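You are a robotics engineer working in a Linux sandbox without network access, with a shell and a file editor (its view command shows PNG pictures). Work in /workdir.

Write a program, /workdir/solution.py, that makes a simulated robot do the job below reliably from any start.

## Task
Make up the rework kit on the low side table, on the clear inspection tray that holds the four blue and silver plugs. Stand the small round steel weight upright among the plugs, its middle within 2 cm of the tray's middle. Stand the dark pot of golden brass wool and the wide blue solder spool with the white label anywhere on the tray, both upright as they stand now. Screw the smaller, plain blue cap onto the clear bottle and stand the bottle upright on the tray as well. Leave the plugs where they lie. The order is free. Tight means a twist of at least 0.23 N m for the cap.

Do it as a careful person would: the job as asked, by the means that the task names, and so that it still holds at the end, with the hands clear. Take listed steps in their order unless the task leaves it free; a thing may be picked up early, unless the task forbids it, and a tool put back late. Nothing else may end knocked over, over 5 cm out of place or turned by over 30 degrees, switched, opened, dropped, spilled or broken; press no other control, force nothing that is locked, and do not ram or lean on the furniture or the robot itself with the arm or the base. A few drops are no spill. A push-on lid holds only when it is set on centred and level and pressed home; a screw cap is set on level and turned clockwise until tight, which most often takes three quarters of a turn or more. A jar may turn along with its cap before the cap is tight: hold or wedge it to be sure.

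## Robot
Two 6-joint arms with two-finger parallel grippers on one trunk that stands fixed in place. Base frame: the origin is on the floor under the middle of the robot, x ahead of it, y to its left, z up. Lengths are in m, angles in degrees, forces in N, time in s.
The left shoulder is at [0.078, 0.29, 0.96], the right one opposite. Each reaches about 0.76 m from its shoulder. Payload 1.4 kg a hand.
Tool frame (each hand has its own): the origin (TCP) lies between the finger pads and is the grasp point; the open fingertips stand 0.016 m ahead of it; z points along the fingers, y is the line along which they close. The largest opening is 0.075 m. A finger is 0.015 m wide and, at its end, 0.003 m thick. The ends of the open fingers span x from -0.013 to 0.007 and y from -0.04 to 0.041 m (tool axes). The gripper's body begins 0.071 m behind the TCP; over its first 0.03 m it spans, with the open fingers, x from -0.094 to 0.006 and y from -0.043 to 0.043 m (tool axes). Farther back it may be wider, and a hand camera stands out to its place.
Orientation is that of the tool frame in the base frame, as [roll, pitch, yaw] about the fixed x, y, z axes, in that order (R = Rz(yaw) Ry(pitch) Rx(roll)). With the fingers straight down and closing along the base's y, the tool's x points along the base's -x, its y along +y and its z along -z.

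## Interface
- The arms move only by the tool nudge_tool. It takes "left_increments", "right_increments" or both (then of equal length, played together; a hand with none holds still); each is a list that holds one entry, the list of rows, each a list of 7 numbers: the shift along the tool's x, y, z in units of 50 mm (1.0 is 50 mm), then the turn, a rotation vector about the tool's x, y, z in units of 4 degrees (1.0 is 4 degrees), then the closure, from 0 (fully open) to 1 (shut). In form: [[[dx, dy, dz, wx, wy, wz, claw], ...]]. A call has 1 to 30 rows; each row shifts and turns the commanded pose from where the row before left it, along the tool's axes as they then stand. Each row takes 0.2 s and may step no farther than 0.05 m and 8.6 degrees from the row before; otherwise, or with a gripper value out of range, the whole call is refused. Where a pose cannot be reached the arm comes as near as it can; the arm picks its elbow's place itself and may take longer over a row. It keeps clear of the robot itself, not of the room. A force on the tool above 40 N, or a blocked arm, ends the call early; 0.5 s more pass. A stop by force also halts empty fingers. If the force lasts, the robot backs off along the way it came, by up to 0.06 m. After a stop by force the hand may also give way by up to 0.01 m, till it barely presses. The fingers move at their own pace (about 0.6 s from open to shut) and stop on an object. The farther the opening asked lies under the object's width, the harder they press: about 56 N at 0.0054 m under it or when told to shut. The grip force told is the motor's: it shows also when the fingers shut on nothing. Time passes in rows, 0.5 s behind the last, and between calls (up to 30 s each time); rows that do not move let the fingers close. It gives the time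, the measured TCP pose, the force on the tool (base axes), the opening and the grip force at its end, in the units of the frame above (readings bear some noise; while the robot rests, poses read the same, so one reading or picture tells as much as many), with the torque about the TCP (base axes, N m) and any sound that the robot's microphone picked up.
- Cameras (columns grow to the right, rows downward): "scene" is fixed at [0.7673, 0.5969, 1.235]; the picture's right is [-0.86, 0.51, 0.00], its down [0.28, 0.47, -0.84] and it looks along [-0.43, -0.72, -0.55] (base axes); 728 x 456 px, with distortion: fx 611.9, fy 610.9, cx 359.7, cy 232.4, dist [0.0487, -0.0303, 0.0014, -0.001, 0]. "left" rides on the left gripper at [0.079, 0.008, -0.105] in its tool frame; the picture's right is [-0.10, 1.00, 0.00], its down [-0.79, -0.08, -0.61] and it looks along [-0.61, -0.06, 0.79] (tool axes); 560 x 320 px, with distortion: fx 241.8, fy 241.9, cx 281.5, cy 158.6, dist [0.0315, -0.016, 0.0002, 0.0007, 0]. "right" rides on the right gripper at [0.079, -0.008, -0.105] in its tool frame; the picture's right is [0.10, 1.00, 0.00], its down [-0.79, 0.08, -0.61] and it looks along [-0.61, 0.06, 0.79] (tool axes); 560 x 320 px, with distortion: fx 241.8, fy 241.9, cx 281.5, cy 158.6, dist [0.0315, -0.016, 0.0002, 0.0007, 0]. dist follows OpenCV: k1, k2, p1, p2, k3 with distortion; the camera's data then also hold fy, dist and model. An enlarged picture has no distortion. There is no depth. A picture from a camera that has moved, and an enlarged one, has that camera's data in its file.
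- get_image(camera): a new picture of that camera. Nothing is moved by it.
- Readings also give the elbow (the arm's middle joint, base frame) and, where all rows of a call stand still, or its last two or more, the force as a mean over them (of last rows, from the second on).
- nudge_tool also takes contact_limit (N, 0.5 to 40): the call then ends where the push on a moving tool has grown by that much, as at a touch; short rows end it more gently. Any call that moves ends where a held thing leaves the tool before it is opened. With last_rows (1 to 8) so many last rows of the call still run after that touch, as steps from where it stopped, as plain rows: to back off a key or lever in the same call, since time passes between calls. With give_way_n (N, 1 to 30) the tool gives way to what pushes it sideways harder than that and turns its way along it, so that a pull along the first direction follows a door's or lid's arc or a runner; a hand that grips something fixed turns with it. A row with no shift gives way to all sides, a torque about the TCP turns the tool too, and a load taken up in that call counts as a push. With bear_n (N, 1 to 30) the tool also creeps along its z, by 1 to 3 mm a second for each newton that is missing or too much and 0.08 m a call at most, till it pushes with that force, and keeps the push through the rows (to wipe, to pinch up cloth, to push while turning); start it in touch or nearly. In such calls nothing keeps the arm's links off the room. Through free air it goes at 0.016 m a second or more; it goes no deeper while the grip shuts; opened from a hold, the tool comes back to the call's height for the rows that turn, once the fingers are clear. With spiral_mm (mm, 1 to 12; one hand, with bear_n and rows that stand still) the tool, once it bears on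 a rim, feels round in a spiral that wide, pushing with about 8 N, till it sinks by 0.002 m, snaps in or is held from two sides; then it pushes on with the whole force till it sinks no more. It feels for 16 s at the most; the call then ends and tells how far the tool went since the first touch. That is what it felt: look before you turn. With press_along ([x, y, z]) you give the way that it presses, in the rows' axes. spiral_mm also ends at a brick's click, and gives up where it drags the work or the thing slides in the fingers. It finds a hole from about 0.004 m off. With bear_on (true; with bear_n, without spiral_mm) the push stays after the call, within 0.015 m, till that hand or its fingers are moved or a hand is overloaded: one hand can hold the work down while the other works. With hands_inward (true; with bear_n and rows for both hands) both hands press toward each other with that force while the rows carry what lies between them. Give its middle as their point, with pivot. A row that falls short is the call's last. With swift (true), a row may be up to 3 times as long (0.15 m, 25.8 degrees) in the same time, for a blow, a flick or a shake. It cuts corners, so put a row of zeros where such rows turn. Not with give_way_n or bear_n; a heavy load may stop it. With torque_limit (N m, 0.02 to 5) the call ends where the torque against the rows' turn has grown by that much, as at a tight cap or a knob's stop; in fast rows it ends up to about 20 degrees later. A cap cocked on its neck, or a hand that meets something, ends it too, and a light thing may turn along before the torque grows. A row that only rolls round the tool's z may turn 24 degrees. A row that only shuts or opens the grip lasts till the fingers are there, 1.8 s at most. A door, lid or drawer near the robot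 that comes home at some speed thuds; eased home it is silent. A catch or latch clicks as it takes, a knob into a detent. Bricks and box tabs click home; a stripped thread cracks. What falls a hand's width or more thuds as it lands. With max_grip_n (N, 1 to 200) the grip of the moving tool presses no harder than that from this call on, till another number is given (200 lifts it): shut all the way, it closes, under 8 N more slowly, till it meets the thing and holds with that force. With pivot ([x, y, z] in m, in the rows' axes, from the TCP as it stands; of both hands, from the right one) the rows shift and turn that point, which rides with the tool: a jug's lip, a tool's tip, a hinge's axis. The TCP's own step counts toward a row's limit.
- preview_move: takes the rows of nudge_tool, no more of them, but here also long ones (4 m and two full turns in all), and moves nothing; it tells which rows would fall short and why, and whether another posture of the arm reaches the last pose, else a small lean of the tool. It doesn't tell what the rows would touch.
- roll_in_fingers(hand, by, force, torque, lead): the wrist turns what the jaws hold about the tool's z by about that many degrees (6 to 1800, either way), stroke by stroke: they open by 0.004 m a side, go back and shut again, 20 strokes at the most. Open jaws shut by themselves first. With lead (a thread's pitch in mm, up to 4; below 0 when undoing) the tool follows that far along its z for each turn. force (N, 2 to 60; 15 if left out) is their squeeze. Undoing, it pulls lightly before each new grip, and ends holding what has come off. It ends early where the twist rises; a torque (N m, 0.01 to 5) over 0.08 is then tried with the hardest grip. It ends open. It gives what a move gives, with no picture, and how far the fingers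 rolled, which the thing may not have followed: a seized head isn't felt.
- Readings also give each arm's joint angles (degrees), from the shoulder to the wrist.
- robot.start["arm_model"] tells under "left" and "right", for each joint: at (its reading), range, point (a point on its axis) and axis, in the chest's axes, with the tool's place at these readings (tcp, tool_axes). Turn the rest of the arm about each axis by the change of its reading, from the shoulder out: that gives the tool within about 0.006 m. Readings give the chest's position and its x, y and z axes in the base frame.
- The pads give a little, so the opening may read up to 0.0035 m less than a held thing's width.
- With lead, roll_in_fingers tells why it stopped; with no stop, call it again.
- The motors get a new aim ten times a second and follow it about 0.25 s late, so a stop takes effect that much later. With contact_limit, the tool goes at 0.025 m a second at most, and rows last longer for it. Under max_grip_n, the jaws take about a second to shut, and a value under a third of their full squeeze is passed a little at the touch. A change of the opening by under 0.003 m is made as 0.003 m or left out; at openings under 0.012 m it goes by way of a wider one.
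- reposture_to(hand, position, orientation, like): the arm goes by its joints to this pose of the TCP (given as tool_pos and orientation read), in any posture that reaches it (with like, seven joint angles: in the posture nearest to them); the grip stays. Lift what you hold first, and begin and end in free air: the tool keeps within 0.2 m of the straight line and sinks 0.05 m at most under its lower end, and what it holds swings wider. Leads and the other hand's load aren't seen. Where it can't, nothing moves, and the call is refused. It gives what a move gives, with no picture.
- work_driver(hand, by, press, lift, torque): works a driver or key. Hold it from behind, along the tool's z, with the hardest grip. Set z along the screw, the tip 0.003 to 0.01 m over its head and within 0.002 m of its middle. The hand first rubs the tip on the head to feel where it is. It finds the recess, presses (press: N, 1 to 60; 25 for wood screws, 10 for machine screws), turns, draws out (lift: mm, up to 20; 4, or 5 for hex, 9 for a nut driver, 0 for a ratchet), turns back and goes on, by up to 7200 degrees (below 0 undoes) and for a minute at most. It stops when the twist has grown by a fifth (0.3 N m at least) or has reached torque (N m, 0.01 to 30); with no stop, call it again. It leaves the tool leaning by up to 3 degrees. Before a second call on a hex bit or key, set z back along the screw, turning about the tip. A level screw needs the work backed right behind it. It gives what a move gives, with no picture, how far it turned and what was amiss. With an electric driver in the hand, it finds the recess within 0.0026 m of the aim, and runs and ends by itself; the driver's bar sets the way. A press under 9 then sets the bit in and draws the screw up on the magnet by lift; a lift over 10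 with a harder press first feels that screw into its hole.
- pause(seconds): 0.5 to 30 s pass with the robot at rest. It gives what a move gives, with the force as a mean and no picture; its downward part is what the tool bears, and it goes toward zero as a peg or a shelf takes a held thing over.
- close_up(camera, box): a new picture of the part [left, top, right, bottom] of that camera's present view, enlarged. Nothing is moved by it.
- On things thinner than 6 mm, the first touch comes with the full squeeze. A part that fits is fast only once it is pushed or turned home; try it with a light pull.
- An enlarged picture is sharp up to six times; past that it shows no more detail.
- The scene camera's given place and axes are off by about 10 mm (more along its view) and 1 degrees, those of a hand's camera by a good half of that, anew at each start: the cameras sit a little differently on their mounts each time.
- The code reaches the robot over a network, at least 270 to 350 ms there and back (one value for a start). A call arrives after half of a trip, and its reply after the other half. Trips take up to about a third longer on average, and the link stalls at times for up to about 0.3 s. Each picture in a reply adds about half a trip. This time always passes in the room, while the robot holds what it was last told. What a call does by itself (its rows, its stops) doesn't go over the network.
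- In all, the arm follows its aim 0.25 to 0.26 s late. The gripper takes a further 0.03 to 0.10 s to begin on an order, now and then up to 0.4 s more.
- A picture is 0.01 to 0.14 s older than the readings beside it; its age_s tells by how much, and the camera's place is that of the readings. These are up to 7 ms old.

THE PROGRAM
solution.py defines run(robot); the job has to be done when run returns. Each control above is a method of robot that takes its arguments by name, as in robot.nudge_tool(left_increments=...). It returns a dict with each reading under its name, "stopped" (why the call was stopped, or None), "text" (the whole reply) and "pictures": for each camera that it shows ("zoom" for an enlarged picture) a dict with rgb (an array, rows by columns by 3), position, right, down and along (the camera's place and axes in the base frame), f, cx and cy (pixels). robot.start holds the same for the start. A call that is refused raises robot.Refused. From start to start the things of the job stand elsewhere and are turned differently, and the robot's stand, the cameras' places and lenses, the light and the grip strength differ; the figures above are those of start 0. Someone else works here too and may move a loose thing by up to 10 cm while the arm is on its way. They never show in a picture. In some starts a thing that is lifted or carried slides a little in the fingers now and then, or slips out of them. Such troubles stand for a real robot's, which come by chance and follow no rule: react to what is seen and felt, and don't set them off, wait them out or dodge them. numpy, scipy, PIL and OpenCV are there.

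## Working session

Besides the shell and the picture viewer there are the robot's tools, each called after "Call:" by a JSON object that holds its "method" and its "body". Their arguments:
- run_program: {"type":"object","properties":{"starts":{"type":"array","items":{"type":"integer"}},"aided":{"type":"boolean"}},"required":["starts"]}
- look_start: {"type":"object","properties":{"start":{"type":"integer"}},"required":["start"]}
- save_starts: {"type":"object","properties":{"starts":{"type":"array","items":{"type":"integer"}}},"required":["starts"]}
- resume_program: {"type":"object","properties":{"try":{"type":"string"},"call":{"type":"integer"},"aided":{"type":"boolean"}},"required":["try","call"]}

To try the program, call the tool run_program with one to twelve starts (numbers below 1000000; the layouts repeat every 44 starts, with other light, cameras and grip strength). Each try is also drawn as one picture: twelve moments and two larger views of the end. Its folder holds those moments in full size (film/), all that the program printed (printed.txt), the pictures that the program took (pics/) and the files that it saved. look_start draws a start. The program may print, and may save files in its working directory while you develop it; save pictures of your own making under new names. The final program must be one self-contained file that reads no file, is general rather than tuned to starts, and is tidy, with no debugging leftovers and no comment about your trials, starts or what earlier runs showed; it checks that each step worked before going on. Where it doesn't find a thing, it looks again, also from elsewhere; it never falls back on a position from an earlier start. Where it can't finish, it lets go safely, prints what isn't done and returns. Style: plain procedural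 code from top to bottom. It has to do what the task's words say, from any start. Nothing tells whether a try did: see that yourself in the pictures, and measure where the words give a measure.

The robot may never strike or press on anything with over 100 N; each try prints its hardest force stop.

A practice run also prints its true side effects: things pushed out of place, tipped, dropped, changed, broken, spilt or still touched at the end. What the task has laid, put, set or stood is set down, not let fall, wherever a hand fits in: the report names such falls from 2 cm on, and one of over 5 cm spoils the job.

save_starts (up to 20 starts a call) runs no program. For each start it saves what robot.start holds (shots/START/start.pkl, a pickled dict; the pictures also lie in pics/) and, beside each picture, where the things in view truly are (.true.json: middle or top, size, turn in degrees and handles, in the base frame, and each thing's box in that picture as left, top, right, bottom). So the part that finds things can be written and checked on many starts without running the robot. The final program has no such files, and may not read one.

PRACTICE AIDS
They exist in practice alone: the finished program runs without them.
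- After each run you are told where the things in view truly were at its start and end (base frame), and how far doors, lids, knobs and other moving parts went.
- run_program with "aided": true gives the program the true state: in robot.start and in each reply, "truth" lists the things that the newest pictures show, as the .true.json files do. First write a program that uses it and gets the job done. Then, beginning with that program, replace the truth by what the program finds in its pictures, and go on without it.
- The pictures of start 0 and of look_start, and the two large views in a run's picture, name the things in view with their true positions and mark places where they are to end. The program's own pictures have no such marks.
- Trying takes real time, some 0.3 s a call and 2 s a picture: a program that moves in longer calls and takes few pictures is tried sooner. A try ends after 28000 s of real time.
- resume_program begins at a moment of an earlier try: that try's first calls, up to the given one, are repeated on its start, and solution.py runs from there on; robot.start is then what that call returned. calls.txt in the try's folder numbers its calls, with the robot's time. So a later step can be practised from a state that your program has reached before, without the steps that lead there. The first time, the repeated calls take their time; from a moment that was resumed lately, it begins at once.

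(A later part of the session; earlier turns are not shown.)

```bash
cd /workdir && sed -n 70,112p src/b_vision.py; cat src/c_body.py src/d_plan.py
```

```text
    return [straight(lower[0] * n + lower[1] * UP, upper[0] * n + upper[1] * UP, count, n, plane, contrast)
            for n in sides]


def drum_outline(drum, eye, plane, contrast, ends=(0, 1)):
    radius, heights = drum[0], drum[1:]
    count = int(radius * 1500) + 12
    parts = []
    for end in ends:
        rows, facing = ring(radius, heights[end], count, plane, contrast), 2 * end - 1
        wall_shows = ((eye - rows[:, :3]) * rows[:, 6:9]).sum(1) > 0
        rows[:, 8] = facing
        parts.append(rows[wall_shows != ((eye[2] - heights[end]) * facing > 0)])
    steep = np.hypot(eye[0], eye[1]) / np.linalg.norm(eye)
    count = int((heights[1] - heights[0]) * steep * count / (2 * np.pi * radius))
    return parts + (flanks((radius, heights[0]), (radius, heights[1]), count, eye, plane, contrast) if count else [])


def tray_outline():
    a, b = TRAY_HALF - 0.0025
    parts = [straight((-a, 0, TRAY_RIBS), (a, 0, TRAY_RIBS), 18, (0, 1, 0), GREY, 1, 0.004),
             straight((0, -b, TRAY_RIBS), (0, b, TRAY_RIBS), 12, (1, 0, 0), GREY, 1, 0.004)]
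    for s in (-1, 1):
        parts.append(straight((-a, s * b, TRAY_RIM), (a, s * b, TRAY_RIM), 18, (0, s, 0), GREY, 1, 0.005))
        parts.append(straight((s * a, -b, TRAY_RIM), (s * a, b, TRAY_RIM), 12, (s, 0, 0), GREY, 1, 0.005))
    for x, y in PLUG_PLACES:
        parts.append(straight((x, y - 0.013, PLUG_TOP), (x, y + 0.013, PLUG_TOP), 5, (1, 0, 0), BLUE, 1, 0.007))
        parts += [straight((x - 0.002, y + s * 0.0152, PLUG_TOP), (x + 0.002, y + s * 0.0152, PLUG_TOP), 1,
                           (0, s, 0), BLUE, 1) for s in (-1, 1)]
    return np.vstack(parts)


def machine_outline():
    half, knob = CABINET_HALF, KNOB_HEIGHT
    parts = [straight((0.012, -half, CABINET_TOP), (0.012, half, CABINET_TOP), 36, UP, GREY, 1)]
    for s in (-1, 1):
        parts += [straight((0.012, s * half, CABINET_TOP), (0.012, s * half, 0.5), 9, (0, s, 0), GREY, 1),
                  straight((0, s * 0.016, knob - 0.01), (0, s * 0.016, knob + 0.01), 6, (0, s, 0), GREY, -1),
                  straight((0, -0.01, knob + s * 0.016), (0, 0.01, knob + s * 0.016), 6, s * UP, GREY, -1)]
    return np.vstack(parts)


def finger_outline(opening):


# ----------------------------------------------------------------------------------------------
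# Clearances
# ----------------------------------------------------------------------------------------------
JOINT_RANGES = np.array([[-110, -88, ELBOW_BEND, -88, -88, -118], [110, 118, 175, 88, 88, 118]])
JOINT_MARGINS = np.array([5, 5, 10, 6, 6, 7])
AMPLE_ROOM = 2.5

# Corners of a finger: x, y outward of its pad, z.
FINGER_CORNERS = [(0.005, 0.0, 0.016), (-0.008, 0.0, 0.016), (-0.014, 0.0, 0.009), (0.005, 0.003, 0.016),
                  (0.006, 0.0, -0.06), (0.006, 0.024, -0.055), (-0.06, 0.0, -0.06), (-0.06, 0.02, -0.06)]


def hand_spheres(opening):
    """Rows of x, y, z and radius that fill the hand, in the tool's frame."""
    rows = []
    for s in (-1, 1):
        for z, back, thick in ((0.014, -0.008, 0.003), (0.005, -0.015, 0.004), (-0.005, -0.022, 0.006),
                               (-0.016, -0.029, 0.009), (-0.03, -0.038, 0.014), (-0.048, -0.05, 0.022)):
            r = thick / 2
            rows += [(x, s * (opening / 2 + r), z, r) for x in np.linspace(back + r, 0.006 - r, 4)]
        rows += [(x, s * (opening / 2 + 0.012), -0.062, 0.012) for x in (-0.005, -0.03, -0.055, -0.082)]
    rows += [(x, y, -0.08, 0.012) for x in (-0.082, -0.056, -0.03, -0.005) for y in (-0.032, 0.0, 0.032)]
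    rows += [(-0.0435, 0.0, z, 0.033) for z in (-0.11, -0.14, -0.17)]
    rows += [(x, 0.0, -0.114, 0.008) for x in (0.0, 0.02, 0.04, 0.06)]
    rows += [(x, y, z, r) for x, z, r in ((0.092, -0.117, 0.008), (0.081, -0.108, 0.012)) for y in (-0.012, 0.012)]
    return np.array(rows)


def arm_spheres(hand, positions, axes, opening):
    """Centres (poses by spheres) and radii of spheres that fill an arm and its hand."""
    _, places, directions = posture(hand, positions, axes)
    shoulder, elbow, fourth, wrist = (places[:, j] for j in (1, 2, 3, 4))
    crook = elbow + 0.045 * np.cross(unit(fourth - elbow), directions[:, 2])
    links = [(shoulder + t * (elbow - shoulder), 0.04) for t in (0.25, 0.5, 0.75, 1.0)]
    links += [(crook + t * (fourth - crook), 0.04) for t in np.linspace(0, 1, 6)]
    links += [((fourth + wrist) / 2, 0.04), (wrist - 0.055 * directions[:, 4], 0.036),
              ((fourth + wrist) / 2 - 0.04 * directions[:, 4], 0.036)]
    rows = hand_spheres(opening)
    centres = positions[:, None] + rows[:, :3] @ axes.transpose(0, 2, 1)
    return (np.concatenate([centres, np.stack([centre for centre, _ in links], 1)], 1),
            np.r_[rows[:, 3], [radius for _, radius in links]])


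def block(low, high, margin, origin=np.zeros(3), axes=np.eye(3), is_round=False):
    """An obstacle: a box, or a cylinder along its z, and the margin to keep from it."""
    low, high = np.array(low, float), np.array(high, float)
    return origin + axes @ (low + high) / 2, axes, (high - low) / 2, margin, is_round


def machine_blocks():
    origin, axes = job["machine"]
    blocks = [block(low, high, 0.018, origin, axes) for low, high in (
        ((0.0, -0.32, 0.0), (1.0, 0.32, 0.74)), ((0.04, -0.32, 0.0), (1.0, 0.32, 1.5)),
        ((-0.11, 0.03, 0.83), (0.1, 0.11, 0.885)), ((-0.47, 0.165, 1.13), (0.1, 0.26, 1.45)),
        ((-0.15, 0.165, 0.95), (0.1, 0.26, 1.45)))]
    hub = origin + axes @ REEL, axes @ turn([-np.pi / 2, 0, 0])
    blocks += [block((-r, -r, near), (r, r, 0.045), 0.018, *hub, True) for r, near in ((0.105, -0.02), (0.015, -0.09))]
    for a, b in zip(TAPE, TAPE[1:]):
        along = unit(b - a)
        across = unit(np.cross(UP, along))
        frame = axes @ np.column_stack([along, across, np.cross(along, across)])
        blocks.append(block((0, -0.012, -0.002), (np.linalg.norm(b - a), 0.012, 0.002), 0.018, origin + axes @ a, frame))
    return blocks


def tray_blocks():
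    pose, (a, b) = (place_of("tray"), axes_of("tray")), TRAY_HALF
    blocks = [block((-a, -b, 0), (a, b, TRAY_FLOOR), 0.002, *pose),
              block((-a, -0.002, 0), (a, 0.002, TRAY_RIBS), 0.002, *pose),
              block((-0.002, -b, 0), (0.002, b, TRAY_RIBS), 0.002, *pose)]
    for s in (-1, 1):
        blocks += [block((-a, s * (b - 0.0025) - 0.0025, 0), (a, s * (b - 0.0025) + 0.0025, TRAY_RIM), 0.003, *pose),
                   block((s * (a - 0.0025) - 0.0025, -b, 0), (s * (a - 0.0025) + 0.0025, b, TRAY_RIM), 0.003, *pose)]
    return blocks + [block((x - 0.0095, y - 0.025, 0), (x + 0.0095, y + 0.025, PLUG_TOP), 0.005, *pose)
                     for x, y in PLUG_PLACES]


def obstacles(ignore):
    """The table, the robot's stand, the machine and the things. Unfound things may stand anywhere."""
    floor = TABLE_TOP + max([0.146 if "bottle" in name else 0.06 for name in job["lost"]], default=0)
    blocks = [block((0.2, -1, 0), (1.5, 1, floor), 0.002), block((-0.13, -0.435, 0.79), (0.16, 0.435, 0.86), 0.012),
              block((-0.1, -0.1, 0), (0.11, 0.1, 0.8), 0.012), block((-0.07, -0.035, 0.8), (0.02, 0.035, 1.6), 0.012)]
    blocks += machine_blocks() + (tray_blocks() if "tray" in job["known"] else [])
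    feet = {name: place_of(name) for name in standing() if name != "tray" and name not in ignore}
    return blocks + [block((-r, -r, low), (r, r, high), 0.006, foot, is_round=True)
                     for name, foot in {**feet, **job["imagined"]}.items() for r, low, high in DRUMS[name]]


def load_spheres(name):
    """Spheres, in the tool's frame, that fill a held thing."""
    position, axes = own_pose(name)
    radius, _, top = DRUMS[name][0]
    rows = [(*((radius - 0.006) * n + z * UP), 0.006) for n in level(np.arange(8) * np.pi / 4)
            for z in np.arange(0.006, top, 0.025)]
    return np.array([(*(position + axes @ row[:3]), row[3]) for row in rows])


def sphere_gaps(centres, radii, others, other_radii):
    """The least gap between each pose's spheres and one other set of spheres."""
    centres, radii, others, other_radii = (np.float32(array) for array in (centres, radii, others, other_radii))
    square = (centres ** 2).sum(-1)[..., None] + (others ** 2).sum(-1) - 2 * centres @ others.T
    return (np.sqrt(np.maximum(square, 0)) - radii[..., None] - other_radii).min((-1, -2))


def room(hand, ways, opening, ignore=(), extra=0.0, in_transit=False):
    """For each way the tightest clearance, in units of its margin: under 1 it is too tight."""
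    positions, axes = pose_of(ways.reshape(-1, 5))
    angles = posture(hand, positions, axes)[0]
    result = (np.minimum(angles - JOINT_RANGES[0], JOINT_RANGES[1] - angles) / JOINT_MARGINS).min(1)
    chosen = np.flatnonzero(result > 0)
    centres, radii = arm_spheres(hand, positions[chosen], axes[chosen], opening)
    for name in load_of(hand) if in_transit else []:
        rows = load_spheres(name)
        centres = np.hstack([centres, positions[chosen, None] + rows[:, :3] @ axes[chosen].transpose(0, 2, 1)])
        radii = np.r_[radii, rows[:, 3]]
    radii = radii + (extra + 0 * ways[..., 0]).reshape(-1, 1)[chosen]
    ratios = np.full(radii.shape, AMPLE_ROOM)
    for middle, frame, half, margin, is_round in obstacles(ignore):
        reach = abs(frame) @ half + AMPLE_ROOM * margin
        near = abs(centres[..., 2] - middle[2]) < reach[2] + radii
        over = abs((centres[near] - middle) @ frame)
        over = (np.column_stack([np.hypot(over[:, 0], over[:, 1]), over[:, 2]]) - half[1:]) if is_round else over - half
        gaps = np.linalg.norm(np.maximum(over, 0), axis=1) + np.minimum(over.max(1), 0) - radii[near]
        ratios[near] = np.minimum(ratios[near], gaps / margin)
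    result[chosen] = np.minimum(result[chosen], ratios.min(1))
    if in_transit:
        position, frame = true_pose(other_hand(hand))
        others, other_radii = arm_spheres(other_hand(hand), position[None], frame[None], FULL_OPENING)
        result[chosen] = np.minimum(result[chosen], sphere_gaps(centres, radii, others[0], other_radii) / 0.008)
    return result.reshape(ways.shape[:-1])


# ----------------------------------------------------------------------------------------------
# Planning
# ----------------------------------------------------------------------------------------------
# How a thing is gripped: the height over its foot, its width there, and the greatest tilt of the hand.
GRIPS = {"weight": (0.023, 0.0316, 56), "pot": (0.023, 0.055, 56), "spool": (0.032, 0.0676, 56),
         "cap": (0.021, 0.047, 56), "bottle": (0.131, 0.036, 80), "capped bottle": (0.134, 0.047, 80)}
SQUAT = ("weight", "pot", "spool")
NECK_TOP, CAP_SEAT, STROKE_HEIGHT, STROKE_OPENING = 0.136, 0.12, 0.139, 0.061
TILTS = np.array([0, 15, 30, 40, 46, 51, 56, 61, 66, 72, 80.0])
SKEWS = np.array([-80, -60, -42, -26, -12, 0, 12, 26, 42, 60, 80.0])
LIFTS = np.array([0.055, 0.042, 0.03])
BAYS = [(a * 0.098, b * 0.0515) for a in (-1, 1) for b in (-1, 1)]


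def opening_for(name):
    return min(GRIPS[name][1] + 0.02, FULL_OPENING)


def ways_at(hand, points, tilts, skews):
    """The ways at each point, tilt and skew from the arm's own bearing."""
    ways = np.zeros((len(points), len(tilts), len(skews), 5))
    ways[..., :3], ways[..., 4] = points[:, None, None], tilts[:, None]
    ways[..., 3] = bearing(hand, points)[:, None, None] + skews
    return ways


def column_room(hand, ways, opening, ignore):
    """The room for coming straight down to each way. A low ceiling makes it scant, but will do."""
    result = room(hand, ways, opening, ignore)
    for lift, least in ((LIFTS[-1], -np.inf), (LIFTS[0] + 0.01, 1.05)):
        fine = result > 1
        result[fine] = np.minimum(result[fine], np.maximum(room(hand, raised(ways[fine], lift), opening, ignore), least))
    return result


def best_ways(hand, name, feet, ignore):
    """For a thing standing at each foot and for each tilt: the best grip's merit, and its way."""
    ways = ways_at(hand, feet + GRIPS[name][0] * UP, TILTS, SKEWS)
    rooms = column_room(hand, ways, opening_for(name), ignore)
    merits = np.where(rooms < 1, -np.inf, rooms - abs(SKEWS) / 150 - TILTS[:, None] / 200)
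    best = merits.argmax(2)[..., None]
    return np.take_along_axis(merits, best, 2)[..., 0], np.take_along_axis(ways, best[..., None], 2)[:, :, 0]


def set_down_merits(hand, name, feet, ignore):
    """By foot and by the tilt of the grip. A squat thing may lean a little as it is set down."""
    merits = best_ways(hand, name, feet, ignore)[0]
    if name in SQUAT:
        leaning = np.where(np.diff(TILTS) < 7, merits[:, 1:] - 0.6, -np.inf)
        merits[:, :-1] = np.maximum(merits[:, :-1], leaning)
    return merits


def plan_carry(name, goals, costs):
    """The best carry to one of the goals, or else to a spot where the thing can be gripped anew.

    Returns the hand, the way to take the thing, and that spot (None if there is no need for one).
    """
    here = {hand: best_ways(hand, name, place_of(name)[None], (name,)) for hand in HANDS}
    there = {hand: set_down_merits(hand, name, goals, (name,)) - costs[:, None] for hand in HANDS}
    for hand, tilt in job["failed grips"].get(name, []):
        here[hand][0][0] -= 0.4 + 0.8 * (TILTS == tilt)

    def best_carry(ends):
        merits = np.array([np.minimum(here[hand][0], ends[hand]) + (here[hand][0] + ends[hand]) / 10 for hand in HANDS])
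        side, end, tilt = np.unravel_index(merits.argmax(), merits.shape)
        return merits.max(), HANDS[side], here[HANDS[side]][1][0, tilt], end

    merit, hand, way, _ = best_carry(there)
    spots = free_spots(name)
    if merit < 0.3 and len(spots):
        midway = {side: best_ways(side, name, spots, (name,))[0] for side in HANDS}
        onward = np.max([np.minimum(midway[side], there[side].max(0)).max(1) for side in HANDS], 0)
        detours = 1.0 + np.linalg.norm(spots - place_of(name), axis=1)
        relay = best_carry({side: np.minimum(midway[side], onward[:, None]) - detours[:, None] for side in HANDS})
        if relay[0] > merit:
            return relay[1], relay[2], spots[relay[3]]
    return (hand, way, None) if merit > -np.inf else None


def ways_to_set(hand, name, feet, leans, skews):
    """The ways that stand the held thing at each foot, leaning by so many degrees."""
    foot, axes = own_pose(name)
    ways = ways_at(hand, feet, np.degrees(np.arctan2(-axes[0, 2], -axes[2, 2])) + leans, skews)
    ways[..., :3] -= pose_of(ways)[1] @ foot
    ways[..., 2] += DRUMS[name][0][0] * abs(np.sin(np.radians(leans)))[:, None]
    return ways


def plan_set_down(hand, name, goals, costs):
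    """How the held thing can be set down, the best first: the goal's number, the lean and the skew."""
    leans = np.array([0, -3, 3, -6, 6, -10, 10.0] if name in SQUAT else [0, -2, 2.0])
    skews = np.arange(-80, 81, 8.0)
    rooms = column_room(hand, ways_to_set(hand, name, goals, leans, skews), opening_for(name), ())
    merits = np.where(rooms < 0.6, -np.inf, rooms - abs(skews) / 150 - abs(leans)[:, None] / 8 - costs[:, None, None])
    choices = []
    while merits.max() > -np.inf and len(choices) < 4:
        goal, lean, skew = np.unravel_index(merits.argmax(), merits.shape)
        choices.append((goal, leans[lean], skews[skew]))
        merits[np.ix_(np.linalg.norm(goals - goals[goal], axis=1) < 0.04, leans == leans, abs(skews - skews[skew]) < 20)] = -np.inf
    return choices


def free_spots(name):
    """Free places on the table, inside the span of the tray and of where things have stood."""
    corners = on_tray(np.array([(a * TRAY_HALF[0], b * TRAY_HALF[1], 0) for a in (-1, 1) for b in (-1, 1)]))
    hull = cv2.convexHull(np.float32([point[:2] for point in (*corners, *job["table points"])]))
    spots = grid(np.array([0.5, 0.0, TABLE_TOP]), 0.4, 0.02)
    spots = spots[[cv2.pointPolygonTest(hull, spot[:2].tolist(), True) > DRUMS[name][0][0] - 0.026 for spot in spots]]
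    return spots[has_room(name, spots, 0.02)]


def on_tray(spots):
    return place_of("tray") + spots @ axes_of("tray").T


def bay_spots(name, bay):
    """Free places for a thing in a bay, in the tray's frame, and what each costs."""
    slack = 0.041 - DRUMS[name][0][0]
    shifts = grid(np.zeros(3), slack, slack)
    spots = shifts + [*bay, TRAY_FLOOR]
    free = has_room(name, on_tray(spots), 0.005)
    return spots[free], np.linalg.norm(shifts[free], axis=1) / slack / 3


def tray_spots(name):
    """For each place on the tray that a thing may take: its spots, and what each costs."""
    if name != "weight":
        return {bay: bay_spots(name, bay) for bay in BAYS}
    shifts = np.vstack([np.zeros(3), *(far * level(np.arange(8) * np.pi / 4) for far in (0.005, 0.01))])
    return {"middle": (shifts + TRAY_CROSS * UP, np.linalg.norm(shifts, axis=1) / 0.01)}


def worth_left(later, taken):
    """How well the things that come later can be set down, when they share out the other places."""
    worths = []
    for name in later:
        worths.append({})
        for place, (spots, costs) in tray_spots(name).items():
            merits = [(set_down_merits(hand, name, on_tray(spots[::2]), later) - costs[::2, None])[:, TILTS <= GRIPS[name][2]].max()
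                      for hand in HANDS if len(spots) and place != taken]
            worths[-1][place] = max(merits + [-6.0])
    return max(sum(worth[place] for worth, place in zip(worths, share))
               for share in itertools.product(*worths) if len(set(share)) == len(share))


def goal_spots(name, later):
    """A thing's spots in the tray's frame. They cost more where they hinder the things that come later."""
    offers = {place: offer for place, offer in tray_spots(name).items() if len(offer[0])}
    worths = []
    for place, (spots, costs) in offers.items():
        job["imagined"] = {name: on_tray(spots[costs.argmin()])}
        worths.append(worth_left(later, place) if len(offers) > 1 else 0)
    job["imagined"] = {}
    return (np.vstack([np.zeros((0, 3))] + [spots for spots, _ in offers.values()]),
            np.hstack([[]] + [costs + max(worths) - worth for (_, costs), worth in zip(offers.values(), worths)]))


def plan_hold(foot):
    """How one hand holds the bottle's body at this foot while the other turns the cap.

    Returns the merit, the hand that turns, the holder's way and the ways at a stroke's start and end.
    """
    ignore, best = ("bottle", "capped bottle", "cap"), (-np.inf, None, None, None, None)
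    for capper, holder in (HANDS, HANDS[::-1]):
        holds = ways_at(holder, foot[None], np.array([68, 72, 76, 80.0]), SKEWS[2:-2])[0]
        holds[..., 2] += np.array([0.055, 0.065, 0.074, 0.083])[:, None]
        holds[..., :3] -= 0.004 * level(np.radians(holds[..., 3]))
        hold_rooms = column_room(holder, holds, FULL_OPENING, ignore)
        holds, hold_rooms = holds[hold_rooms > 1], hold_rooms[hold_rooms > 1]
        sweeps = ways_at(capper, (foot + STROKE_HEIGHT * UP)[None], np.array([0, 15, 30, 42.0]), np.arange(110, -111, -10.0))[0]
        for sweep, sweep_rooms in zip(sweeps, column_room(capper, sweeps, STROKE_OPENING, ignore)):
            sweep, sweep_rooms = sweep[sweep_rooms > 1], sweep_rooms[sweep_rooms > 1]
            centres, radii = arm_spheres(capper, *pose_of(sweep), STROKE_OPENING)
            for hold, hold_room in zip(holds, hold_rooms) if len(sweep) > 3 else ():
                others, other_radii = arm_spheres(holder, *pose_of(hold[None]), FULL_OPENING)
                rooms = np.minimum(np.minimum(sweep_rooms, hold_room), sphere_gaps(centres, radii, others[0], other_radii) / 0.006)
                for steps in (3, 4, 6):
                    for first, last in zip(range(len(sweep)), range(steps, len(sweep))):
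                        least = rooms[first:last + 1].min() * (sweep[first, 3] - sweep[last, 3] < 10 * steps + 1)
                        merit = least + steps / 6 - abs(hold[3] - bearing(holder, hold)) / 200 - sweep[0, 4] / 40
                        if least > 1 and merit > best[0]:
                            best = (merit, capper, hold, sweep[first], sweep[last])
    return best


def capping_spots(name):
    """Free spots where the cap can be tightened, and what each costs."""
    spots = free_spots(name)
    merits = np.array([plan_hold(spot)[0] for spot in spots])
    fine = merits > 0
    return spots[fine], merits.max(initial=0) - merits[fine] + 2 * np.linalg.norm(spots[fine] - place_of(name), axis=1)


def to_polar(hand, way):
    swing = bearing(hand, way)
    return np.array([swing, np.linalg.norm((way[:3] - ARM_BASE[hand])[:2]), way[2], way[3] - swing, way[4]])


def from_polar(hand, polar):
    places = ARM_BASE[hand] + polar[..., 1:2] * level(np.radians(polar[..., 0]))
    return np.stack([places[..., 0], places[..., 1], polar[..., 2], polar[..., 0] + polar[..., 3], polar[..., 4]], -1)


def plan_route(hand, goal):
    """A clear route of three legs from where the hand is to the goal, as a row of ways, or None."""
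    ends = np.array([way_of(*true_pose(hand)), goal])
    opening, polar = job["reading"][hand + "_grip_width"], np.array([to_polar(hand, way) for way in ends])
    needed = np.minimum(room(hand, ends, opening, in_transit=True) - 0.1, 1)
    spread = np.array([8, 0.05, 0.035, 10, 0 if load_of(hand) else 10])
    vias = np.array([np.clip(polar, [-180, 0, z, -180, -90], [180, far, 2, 180, 90])
                     for z in np.arange(0.72, 1.0, 0.03) for far in (1, 0.5, 0.42, 0.34)])
    vias = np.concatenate([vias, [polar[0] + [[1 / 3], [2 / 3]] * (polar[1] - polar[0])]])
    for attempt in range(12):
        corners = np.concatenate([polar[:1] + 0 * vias[:, :1], vias, polar[1:] + 0 * vias[:, :1]], 1)
        routes = from_polar(hand, np.linspace(corners[:, :-1], corners[:, 1:], 12, axis=2)).reshape(len(vias), -1, 5)
        steps = np.linalg.norm(np.diff(routes, axis=1, prepend=routes[:, :1]) * [1, 1, 1, 0.002, 0.002], axis=2)
        gone = steps.cumsum(1)
        left = gone[:, -1:] - gone
        rooms = room(hand, routes, opening, (), np.clip(np.minimum(gone, left) / 5 - 0.003, 0, 0.012), True)
        lack = np.maximum(np.minimum(np.minimum(needed[0] + gone * 5, needed[1] + left * 5), 1) - rooms, 0)
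        costs = gone[:, -1] - 0.1 * rooms.mean(1) + steps.max(1) + lack.max(1) + 3 * lack.mean(1)
        fine = lack.max(1) < 0.05 * attempt + 0.01
        if attempt and fine.any():
            return routes[np.where(fine, costs, np.inf).argmin()]
        elite, noise = vias[np.argsort(costs)[:5]], job["random"].standard_normal((40, 2, 5))
        shares = np.sort(job["random"].uniform(-0.2, 1.2, (15, 2, 5)).clip(0, 1), axis=1)
        vias = np.concatenate([elite, np.tile(elite, (8, 1, 1)) + noise * spread * np.linspace(0.2, 1, 40)[:, None, None],
                               polar[0] + shares * (polar[1] - polar[0]) + noise[:15] * spread + [0, -0.03, 0.03, 0, 0]])
    return None


def table_middle():
    points = [place_of(name) for name in standing()] or [np.array([0.5, 0.0, 0.0])]
    return np.r_[(np.min(points, 0) + np.max(points, 0))[:2] / 2, TABLE_TOP]


def parking_ways(hand):
    """Ways near the shoulder from which an idle hand overlooks the table, the best first."""
    side = 1 if hand == "left" else -1
    polar = np.array([(side * swing, radius, z, 0, 28) for swing in (-15, 0, 15, 30) for radius in (0.17, 0.21)
                      for z in (0.91, 0.95) for _ in range(3)])
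    ways = from_polar(hand, polar)
    toward = table_middle() - ways[:, :3]
    aside = np.tile([0, 15, 30], len(ways) // 3)
    ways[:, 3] = np.degrees(np.arctan2(toward[:, 1], toward[:, 0])) + side * aside
    rooms = room(hand, ways, FULL_OPENING, extra=0.01)
    return ways[np.argsort(abs(side * polar[:, 0] - 15) / 60 + aside / 60 + 3 * polar[:, 1] - np.minimum(rooms, 1.6))]


def viewing_ways(hand, point):
    """Ways from which the hand's camera has this point in sight, the best first."""
    ways = ways_at(hand, np.tile(point, (4, 1)), np.arange(0, 46, 15.0), SKEWS[2:-2])
    sight = unit(np.array([0.035, 0, 0]) - CAMERA_ON_TOOL)
    distances = np.array([0.26, 0.31, 0.37, 0.44])[:, None, None]
    ways[..., :3] -= (pose_of(ways)[1] @ (CAMERA_ON_TOOL + distances[..., None] * sight)[..., None])[..., 0]
    rooms = room(hand, ways, FULL_OPENING, extra=0.02)
    merits = rooms / 4 - 4 * distances - abs(SKEWS[2:-2]) / 200 - ways[..., 4] / 100
    return ways[rooms > 1][np.argsort(-merits[rooms > 1])]
```

```bash
cd /workdir && cat src/e_move.py src/f_look.py
```

```text
# ----------------------------------------------------------------------------------------------
# Moving
# ----------------------------------------------------------------------------------------------
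LOST_MOTION = np.array([0.38, 1.15, 0.45, 0.45, 0.45, 0.45])
JOINT_GRAIN = np.array([0.06, 0.08, 0.12, 0.2, 0.2, 0.3])


def order(control, **arguments):
    """Gives the robot an order and keeps the readings that come back."""
    reading = job["reading"] = getattr(job["robot"], control)(**arguments)
    for name, hand in list(job["held"].items()):
        if reading[hand + "_grip_width"] < 0.006:
            print(f"The {name} has slipped out of the {hand} hand.")
            position = place_of(name)
            del job["held"][name]
            put(name, np.r_[position[:2], TABLE_TOP])
            mark_lost(name)
    return reading


def mark_lost(name):
    job["lost"][name] = place_of(name)
    job["known"].discard(name)


def jolt(hand, distance):
    """The farther an arm has moved, the less the estimate of its errors still holds."""
    slot, kept = SLOT[hand + " play"], np.exp(-distance / 0.06)
    job["state"][slot] *= kept
    job["cover"][slot, :] *= kept
    job["cover"][:, slot] *= kept
    widen(hand + " play", SPREADS[hand + " play"] * np.sqrt(1 - kept ** 2))
    widen(hand + " joints", np.full(6, np.radians(0.2) * np.sqrt(distance)))


def rows_between(start, end, claw, step):
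    shift, spin = end[0] - start[0], turn_vector(start[1].T @ end[1])
    count = int(np.ceil(max(np.linalg.norm(shift) / step, np.linalg.norm(spin) / (4 * step), 1)))
    return [[*map(float, shift @ start[1] @ turn(spin * i / count) / count / 0.05),
             *map(float, np.degrees(spin) / count / 4), claw] for i in range(count)]


def aims_for(hand, poses):
    """Poses to ask of the motors for these true ones: a joint that turns back first loses some way."""
    angles, lean, aims = posture(hand, *read_pose(hand))[0], job["lean"][hand], []
    first_lean = lean
    for pose in poses:
        position, axes = motor_pose(hand, *pose)
        new_angles, places, directions = posture(hand, position, axes)
        change, angles = new_angles - angles, new_angles
        half = LOST_MOTION / 2 * [1, 0.4 + 1.3 * np.linalg.norm((position - ARM_BASE[hand])[:2]), 1, 1, 1, 1]
        lean = np.where(abs(change) > JOINT_GRAIN, np.sign(change) * half, np.clip(lean + change, -half, half))
        more = np.radians(np.where(abs(change) > JOINT_GRAIN, lean - first_lean, 0))[:, None] * directions
        aims.append((position + np.cross(more, position - places).sum(0), turn(more.sum(0)) @ axes))
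    job["lean"][hand] = lean
    return aims


def play(hand, rows, **options):
    """Runs rows on one arm. Returns why they were stopped, if they were."""
    stopped = None
    for first in range(0, len(rows), 30):
        stopped = stopped or order("nudge_tool", **{hand + "_increments": [rows[first:first + 30]]}, **options)["stopped"]
    jolt(hand, (np.linalg.norm(np.array(rows)[:, :6] * np.repeat([0.05, 0.01], 3), axis=1)).sum())
    if stopped:
        job["lean"][hand] = np.zeros(6)
    return stopped


def move(hand, ways, step=0.025, **options):
    """Takes the tool through these ways. Returns why it was stopped, if it was."""
    aims = [read_pose(hand)] + aims_for(hand, [pose_of(way) for way in ways])
    return play(hand, [row for pair in zip(aims, aims[1:]) for row in rows_between(*pair, job["claw"][hand], step)], **options)


def settle(hand, way, within, tries=5):
    """Corrects for the joints' friction and sag till the tool is at this way."""
    for attempt in range(tries + 1):
        (position, axes), (aim, aim_axes) = true_pose(hand), pose_of(way)
        if np.linalg.norm((aim - position) * [1, 1, 0.5]) < within and np.linalg.norm(turn_vector(aim_axes.T @ axes)) < 0.02:
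            return True
        if attempt == tries or move(hand, [way]):
            return False


def feel_down(hand, way, depth):
    """Steps down over a way till the hand is this far under it, or is held up.

    The arm is soft, so it only bears lightly on what it meets. Returns how far the hand then is
    above the way, and how far its aim has run ahead of it.
    """
    lag, here = 0.0, way_of(*true_pose(hand))
    while here[2] > way[2] - depth and lag < 0.0065:
        aim = np.r_[(way if lag < 0.002 else here)[:2], here[2] - 0.003, (way if lag < 0.002 else here)[3:]]
        stopped, here = move(hand, [aim]), way_of(*true_pose(hand))
        lag = lag + here[2] - aim[2] if here[2] - aim[2] > 0.001 else 0.0
        if stopped:
            break
    return here[2] - way[2], lag


def travel(hand, way):
    """Takes the hand to a way along a clear route. Tells whether it got there."""
    route = plan_route(hand, way)
    if route is None:
        return False
    gone = np.linalg.norm(np.diff(route, axis=0, prepend=route[:1]) * [1, 1, 1, 0.004, 0.004], axis=1).cumsum()
    stations = np.linspace(0, gone[-1], int(gone[-1] / 0.018) + 2)[1:]
    return not move(hand, np.column_stack([np.interp(stations, gone, column) for column in route.T]))


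def park(hand):
    """Draws a hand back to where it is out of the way and overlooks the table."""
    ways = parking_ways(hand)
    there = np.linalg.norm((ways[:8] - way_of(*true_pose(hand))) * [1, 1, 1, 0.003, 0.003], axis=1).min() < 0.04
    return there or any(travel(hand, way) for way in ways[:4])


def grip(hand, opening, **options):
    """Sets the jaws and returns the opening that they reach."""
    job["claw"][hand] = float(np.clip(1 - opening / FULL_OPENING, 0, 1))
    rows = [[0.0] * 6 + [job["claw"][hand]]] * 2
    return order("nudge_tool", **{hand + "_increments": [rows]}, **options)[hand + "_grip_width"]


# ----------------------------------------------------------------------------------------------
# Looking
# ----------------------------------------------------------------------------------------------
# The least score at which a thing counts as seen where it was, and as found somewhere else.
SEEN_SCORE = {"cap": 0.5, "spool": 0.5, "pot": 0.55, "weight": 0.27, "bottle": 0.27, "capped bottle": 0.5,
              "tray": 0.3}
FOUND_SCORE = {"cap": 0.68, "spool": 0.62, "pot": 0.72, "weight": 0.42, "bottle": 0.42, "capped bottle": 0.68,
               "tray": 0.45}
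MACHINE_SCORE = 0.55
SEARCH_ORDER = ("tray", "spool", "pot", "cap", "capped bottle", "bottle", "weight")


def search_tray(views, centre, reach):
    """The tray's best pose: its four blue plugs suggest poses, and its rim and ribs decide."""
    positions, step = grid(centre, reach, 0.006), np.radians(4)
    yaws, suggested = np.arange(0, np.pi, step), []
    plugs = np.array([(x, y + d, PLUG_TOP - 0.006) for x, y in PLUG_PLACES for d in (-0.01, 0.01)])
    around = np.array([(x + d, y, PLUG_TOP - 0.006) for x, y in PLUG_PLACES for d in (-0.03, 0.03)])
    for view in views:
        pose = camera_pose(view)
        blue = (view["planes"][..., BLUE] > 0.25 * view["planes"][..., GREY] + 8) & (view["covered"] == 0)
        blur = 0.006 * view["f"] / np.linalg.norm(centre - pose[0])
        blue = np.minimum(cv2.GaussianBlur(blue.astype(np.float32), (0, 0), blur), 0.3)
        scores = np.array([[sample(blue, project(view, positions[:, None] + points @ turn(UP * yaw).T, pose)[0]).sum(1)
                            for points in (plugs, around)] for yaw in yaws])
        scores = scores[:, 0] - scores[:, 1]
        for _ in range(12):
            k, i = np.unravel_index(scores.argmax(), scores.shape)
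            suggested.append((positions[i], yaws[k]))
            scores[np.ix_(abs(np.sin(yaws - yaws[k])) < 0.2, np.linalg.norm(positions - positions[i], axis=1) < 0.025)] = -9
    best = (-1.0, centre, 0.0)
    for position, yaw in suggested:
        near = grid(position, 0.012, 0.004)
        for angle in yaw + np.radians([-6, -3, 0, 3, 6]):
            scores = joint_scores(views, "tray", near, turn(UP * angle), 0.005)
            best = max(best, (scores.max(), near[scores.argmax()], angle), key=lambda found: found[0])
    return best


def search_machine(views):
    """The machine's best pose: dark spots on a pale ground suggest its knob, and its outline decides."""
    positions, suggested = grid(np.array([0.65, -0.1, 0.0]), 0.55, 0.005), []
    for view in views:
        pixels, depth = project(view, positions + KNOB_HEIGHT * UP)
        grey = cv2.GaussianBlur(view["planes"][..., GREY] * (view["covered"] == 0), (0, 0), 1.0)
        around = level(np.arange(8) * np.pi / 4)[:, :2] * (0.034 * view["f"] / np.maximum(depth, 0.2))[:, None, None]
        around = sample(grey, pixels[:, None] + around)
        scores = (2 * around.min(1) - around.max(1) - sample(grey, pixels)) * (~is_covered(view, pixels) & (depth > 0.2))
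        for _ in range(6):
            suggested.append(positions[scores.argmax()])
            scores[np.linalg.norm(positions - suggested[-1], axis=1) < 0.04] = -999
    rough = []
    for position in suggested:
        facing = np.arctan2(position[1], position[0] - 0.4)
        for yaw in facing + np.radians(np.arange(-75, 76, 5)):
            near = grid(position, 0.02, 0.01)
            scores = joint_scores(views, "machine", near, turn(UP * yaw), 0.015)
            rough.append((scores.max(), near[scores.argmax()], yaw))
    best = (-1.0, positions[0], 0.0)
    for _, position, rough_yaw in sorted(rough, key=lambda found: -found[0])[:5]:
        for yaw in rough_yaw + np.radians(np.arange(-4, 4.1, 1.0)):
            near = grid(position, 0.016, 0.004)
            scores = joint_scores(views, "machine", near, turn(UP * yaw), 0.008)
            best = max(best, (scores.max(), near[scores.argmax()], yaw), key=lambda found: found[0])
    return best


def frame_box(camera, points, margin):
    """The part of a camera's view, in its pixels, that holds these points with a margin (m)."""
    view = dict(job["lens"][camera])
    if camera != "scene":
        position, axes = view["tool"] = read_pose(camera)
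        view["place"], view["axes"] = position + axes @ view["place"], axes @ view["axes"]
    pixels, depths = project(view, np.array(points))
    pad = margin * view["f"] / np.maximum(depths, 0.05)[:, None]
    size = np.array(view["size"], float)
    low, high = np.clip((pixels - pad).min(0), 0, size), np.clip((pixels + pad).max(0), 0, size)
    half = size / 2 * np.clip(((high - low) / size).max(), 0.2, 1)
    middle = np.clip((low + high) / 2, half, size - half)
    return [int(round(value)) for value in np.r_[middle - half, middle + half]]


def note_lenses(start):
    """Keeps each camera's lens, and its place in the base frame or on its tool."""
    job["lens"] = {}
    for camera, picture in start["pictures"].items():
        view = make_view(camera, picture)
        lens = {key: view[key] for key in ("camera", "f", "centre", "place", "axes")}
        if camera != "scene":
            position, axes = view["tool"]
            lens["place"], lens["axes"] = (view["place"] - position) @ axes, axes.T @ view["axes"]
        job["lens"][camera] = dict(lens, size=picture["rgb"].shape[1::-1])


def take(camera, points=None, margin=0.04):
    """A new view from a camera: all of it, or enlarged around some points."""
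    box = [0, 0, *job["lens"][camera]["size"]] if points is None else frame_box(camera, points, margin)
    return make_view(camera, job["robot"].close_up(camera=camera, box=box)["pictures"]["zoom"])


def where_seen(view, name, reach=0.009):
    """Score, share in sight and position of the best match close to a thing's estimate."""
    positions = grid(place_of(name), reach, 0.0015)
    scores, shares = match(view, name, positions, axes_of(name), 0.002)
    best = scores.argmax()
    return scores[best], shares[best], positions[best]


def absorb(view):
    """Updates the estimate from a view. Returns the things that it shows where they should be."""
    start, names = job["state"].copy(), [name for name in THINGS if name in job["known"]]
    fingers = [] if view["camera"] == "scene" else ["fingers"]
    view["covered"], view["fields"] = view["border"].copy(), {}
    if fingers and job["cover"].diagonal()[SLOT[view["camera"] + " mount"]][:3].max() > 0.002 ** 2:
        align(view, fingers)
        refine(view, fingers, start)
        start, fingers = job["state"].copy(), []
    view["fields"] = {}
    cover_robot(view)
    if not names:
        return set()
    align(view, names)
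    seen, eye = [], camera_pose(view)[0]
    for name in names:
        score, share, position = where_seen(view, name)
        sideways = np.linalg.norm(np.cross(position - place_of(name), unit(position - eye)))
        if score > SEEN_SCORE[name] * min(share / 0.6, 1) and share > 0.25 and sideways < 0.005:
            seen.append(name)
    if seen:
        refine(view, seen + fingers, start)
    else:
        job["state"] = start
    return set(seen)


def take_all(points=None, margin=0.07):
    """Views from all cameras, enlarged around these points or else around all that is on the table."""
    if points is None:
        corners = [(a * TRAY_HALF[0], b * TRAY_HALF[1], 0) for a in (-1, 1) for b in (-1, 1)]
        points = [place_of(name) + z * UP for name in job["known"] for z in (0, 0.08)] + list(job["lost"].values())
        points += list(on_tray(np.array(corners))) if "tray" in job["known"] else []
    return [take(camera, points, margin) for camera in CAMERAS]


def search_near(views, name, centre, reach):
    """The best score, position and axes of a thing that stands on the table or in the tray."""
    if name == "tray":
        score, position, yaw = search_tray(views, centre, reach)
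        return score, position, turn(UP * yaw)
    return (*search(views, name, np.r_[centre[:2], TABLE_TOP], reach), np.eye(3))


def enter(views, name, position, axes):
    """Enters a thing that has been found, and fits it to the views."""
    put(name, position, axes, [0.008, 0.008, 0.0003, 0.002, 0.002, 0.03 if name == "tray" else 0.002])
    if position[2] < TABLE_TOP + TRAY_FLOOR / 2:
        job["table points"].append(position)
    for view in views:
        absorb(view)


def review():
    """Looks with all cameras, and follows up what is no longer where it was.

    Returns the things that each camera saw in their places, and whether all is as it was.
    """
    views = take_all()
    seen, unchanged = {view["camera"]: absorb(view) for view in views}, True
    for name in standing():
        position, axes = place_of(name), axes_of(name)
        here = joint_scores(views, name, grid(position, 0.003, 0.0015), axes, 0.003).max()
        if here > FOUND_SCORE[name]:
            continue
        score, elsewhere, axes = search_near(views, name, position, 0.12)
        in_sight = sum(where_seen(view, name)[1] > 0.6 for view in views)
        if score > max(FOUND_SCORE[name], here + 0.1) and np.linalg.norm(elsewhere - position) > 0.005:
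            print(f"The {name} has moved.")
            enter(views, name, elsewhere, axes)
        elif in_sight > 1 and not any(name in names for names in seen.values()):
            print(f"The {name} is no longer where it was.")
            mark_lost(name)
        else:
            continue
        unchanged = False
    return seen, unchanged


def search_lost(views, strictness):
    """Searches the views for all that is lost: where it was last seen, then all over the table."""
    for name in [name for name in SEARCH_ORDER if name in job["lost"]]:
        least = SEEN_SCORE[name] + strictness * (FOUND_SCORE[name] - SEEN_SCORE[name])
        score, position, axes = search_near(views, name, job["lost"][name], 0.3 if name == "tray" else 0.36)
        if score > least:
            enter(views, name, position, axes)


def find_lost():
    """Looks for all that is lost, from ever more places."""
    views = []
    for attempt in range(7):
        if not job["lost"]:
            return
        if attempt:
            hand, point = HANDS[attempt % 2], next(iter(job["lost"].values()))
            park(other_hand(hand))
            point = point + (attempt > 2) * 0.12 * level(np.array(1.6 * attempt))
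            any(travel(hand, way) for way in viewing_ways(hand, point)[:4])
        views = views[-4:] + ([take(hand)] if attempt else take_all(margin=0.16))
        for view in views[-1 if attempt else 0:]:
            absorb(view)
        search_lost(views, 1 - attempt / 8)


def survey(start):
    """Finds the machine, the tray and the things, and the errors of the arms and cameras."""
    note_lenses(start)
    views = [make_view(camera, start["pictures"][camera]) for camera in CAMERAS]
    cover_robot(views[0])
    job["lost"] = {name: np.array([0.55, -0.02, TABLE_TOP]) for name in ("tray", "spool", "pot", "cap")}
    for name in list(job["lost"]):
        score, position, axes = search_near(views[:1], name, job["lost"][name], 0.3 if name == "tray" else 0.36)
        if score > SEEN_SCORE[name]:
            put(name, position, axes)
    for view in views:
        absorb(view)
    # Leaning about its own place, a hand draws its wrist back from whatever may hang above the table.
    starts = {hand: way_of(*true_pose(hand)) for hand in HANDS}
    for headings in ((-20, -5), (-40, -35), (5, 25)):
        for hand, heading in zip(HANDS, headings):
            move(hand, [np.r_[starts[hand][:3] - 0.03 * UP, heading, 30]])
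        for hand in HANDS:
            views.append(take(hand))
            absorb(views[-1])
        score, position, yaw = search_machine(views)
        job["machine"] = position, turn(UP * yaw)
        if score > MACHINE_SCORE:
            break
    job["table points"] = [place_of(name) for name in standing()]
    job["lost"].update(bottle=table_middle(), weight=table_middle())
    for hand in HANDS:
        park(hand)
    views += take_all(margin=0.16)
    for view in views[-3:]:
        absorb(view)
    search_lost(views[1:], 1)
    find_lost()
```

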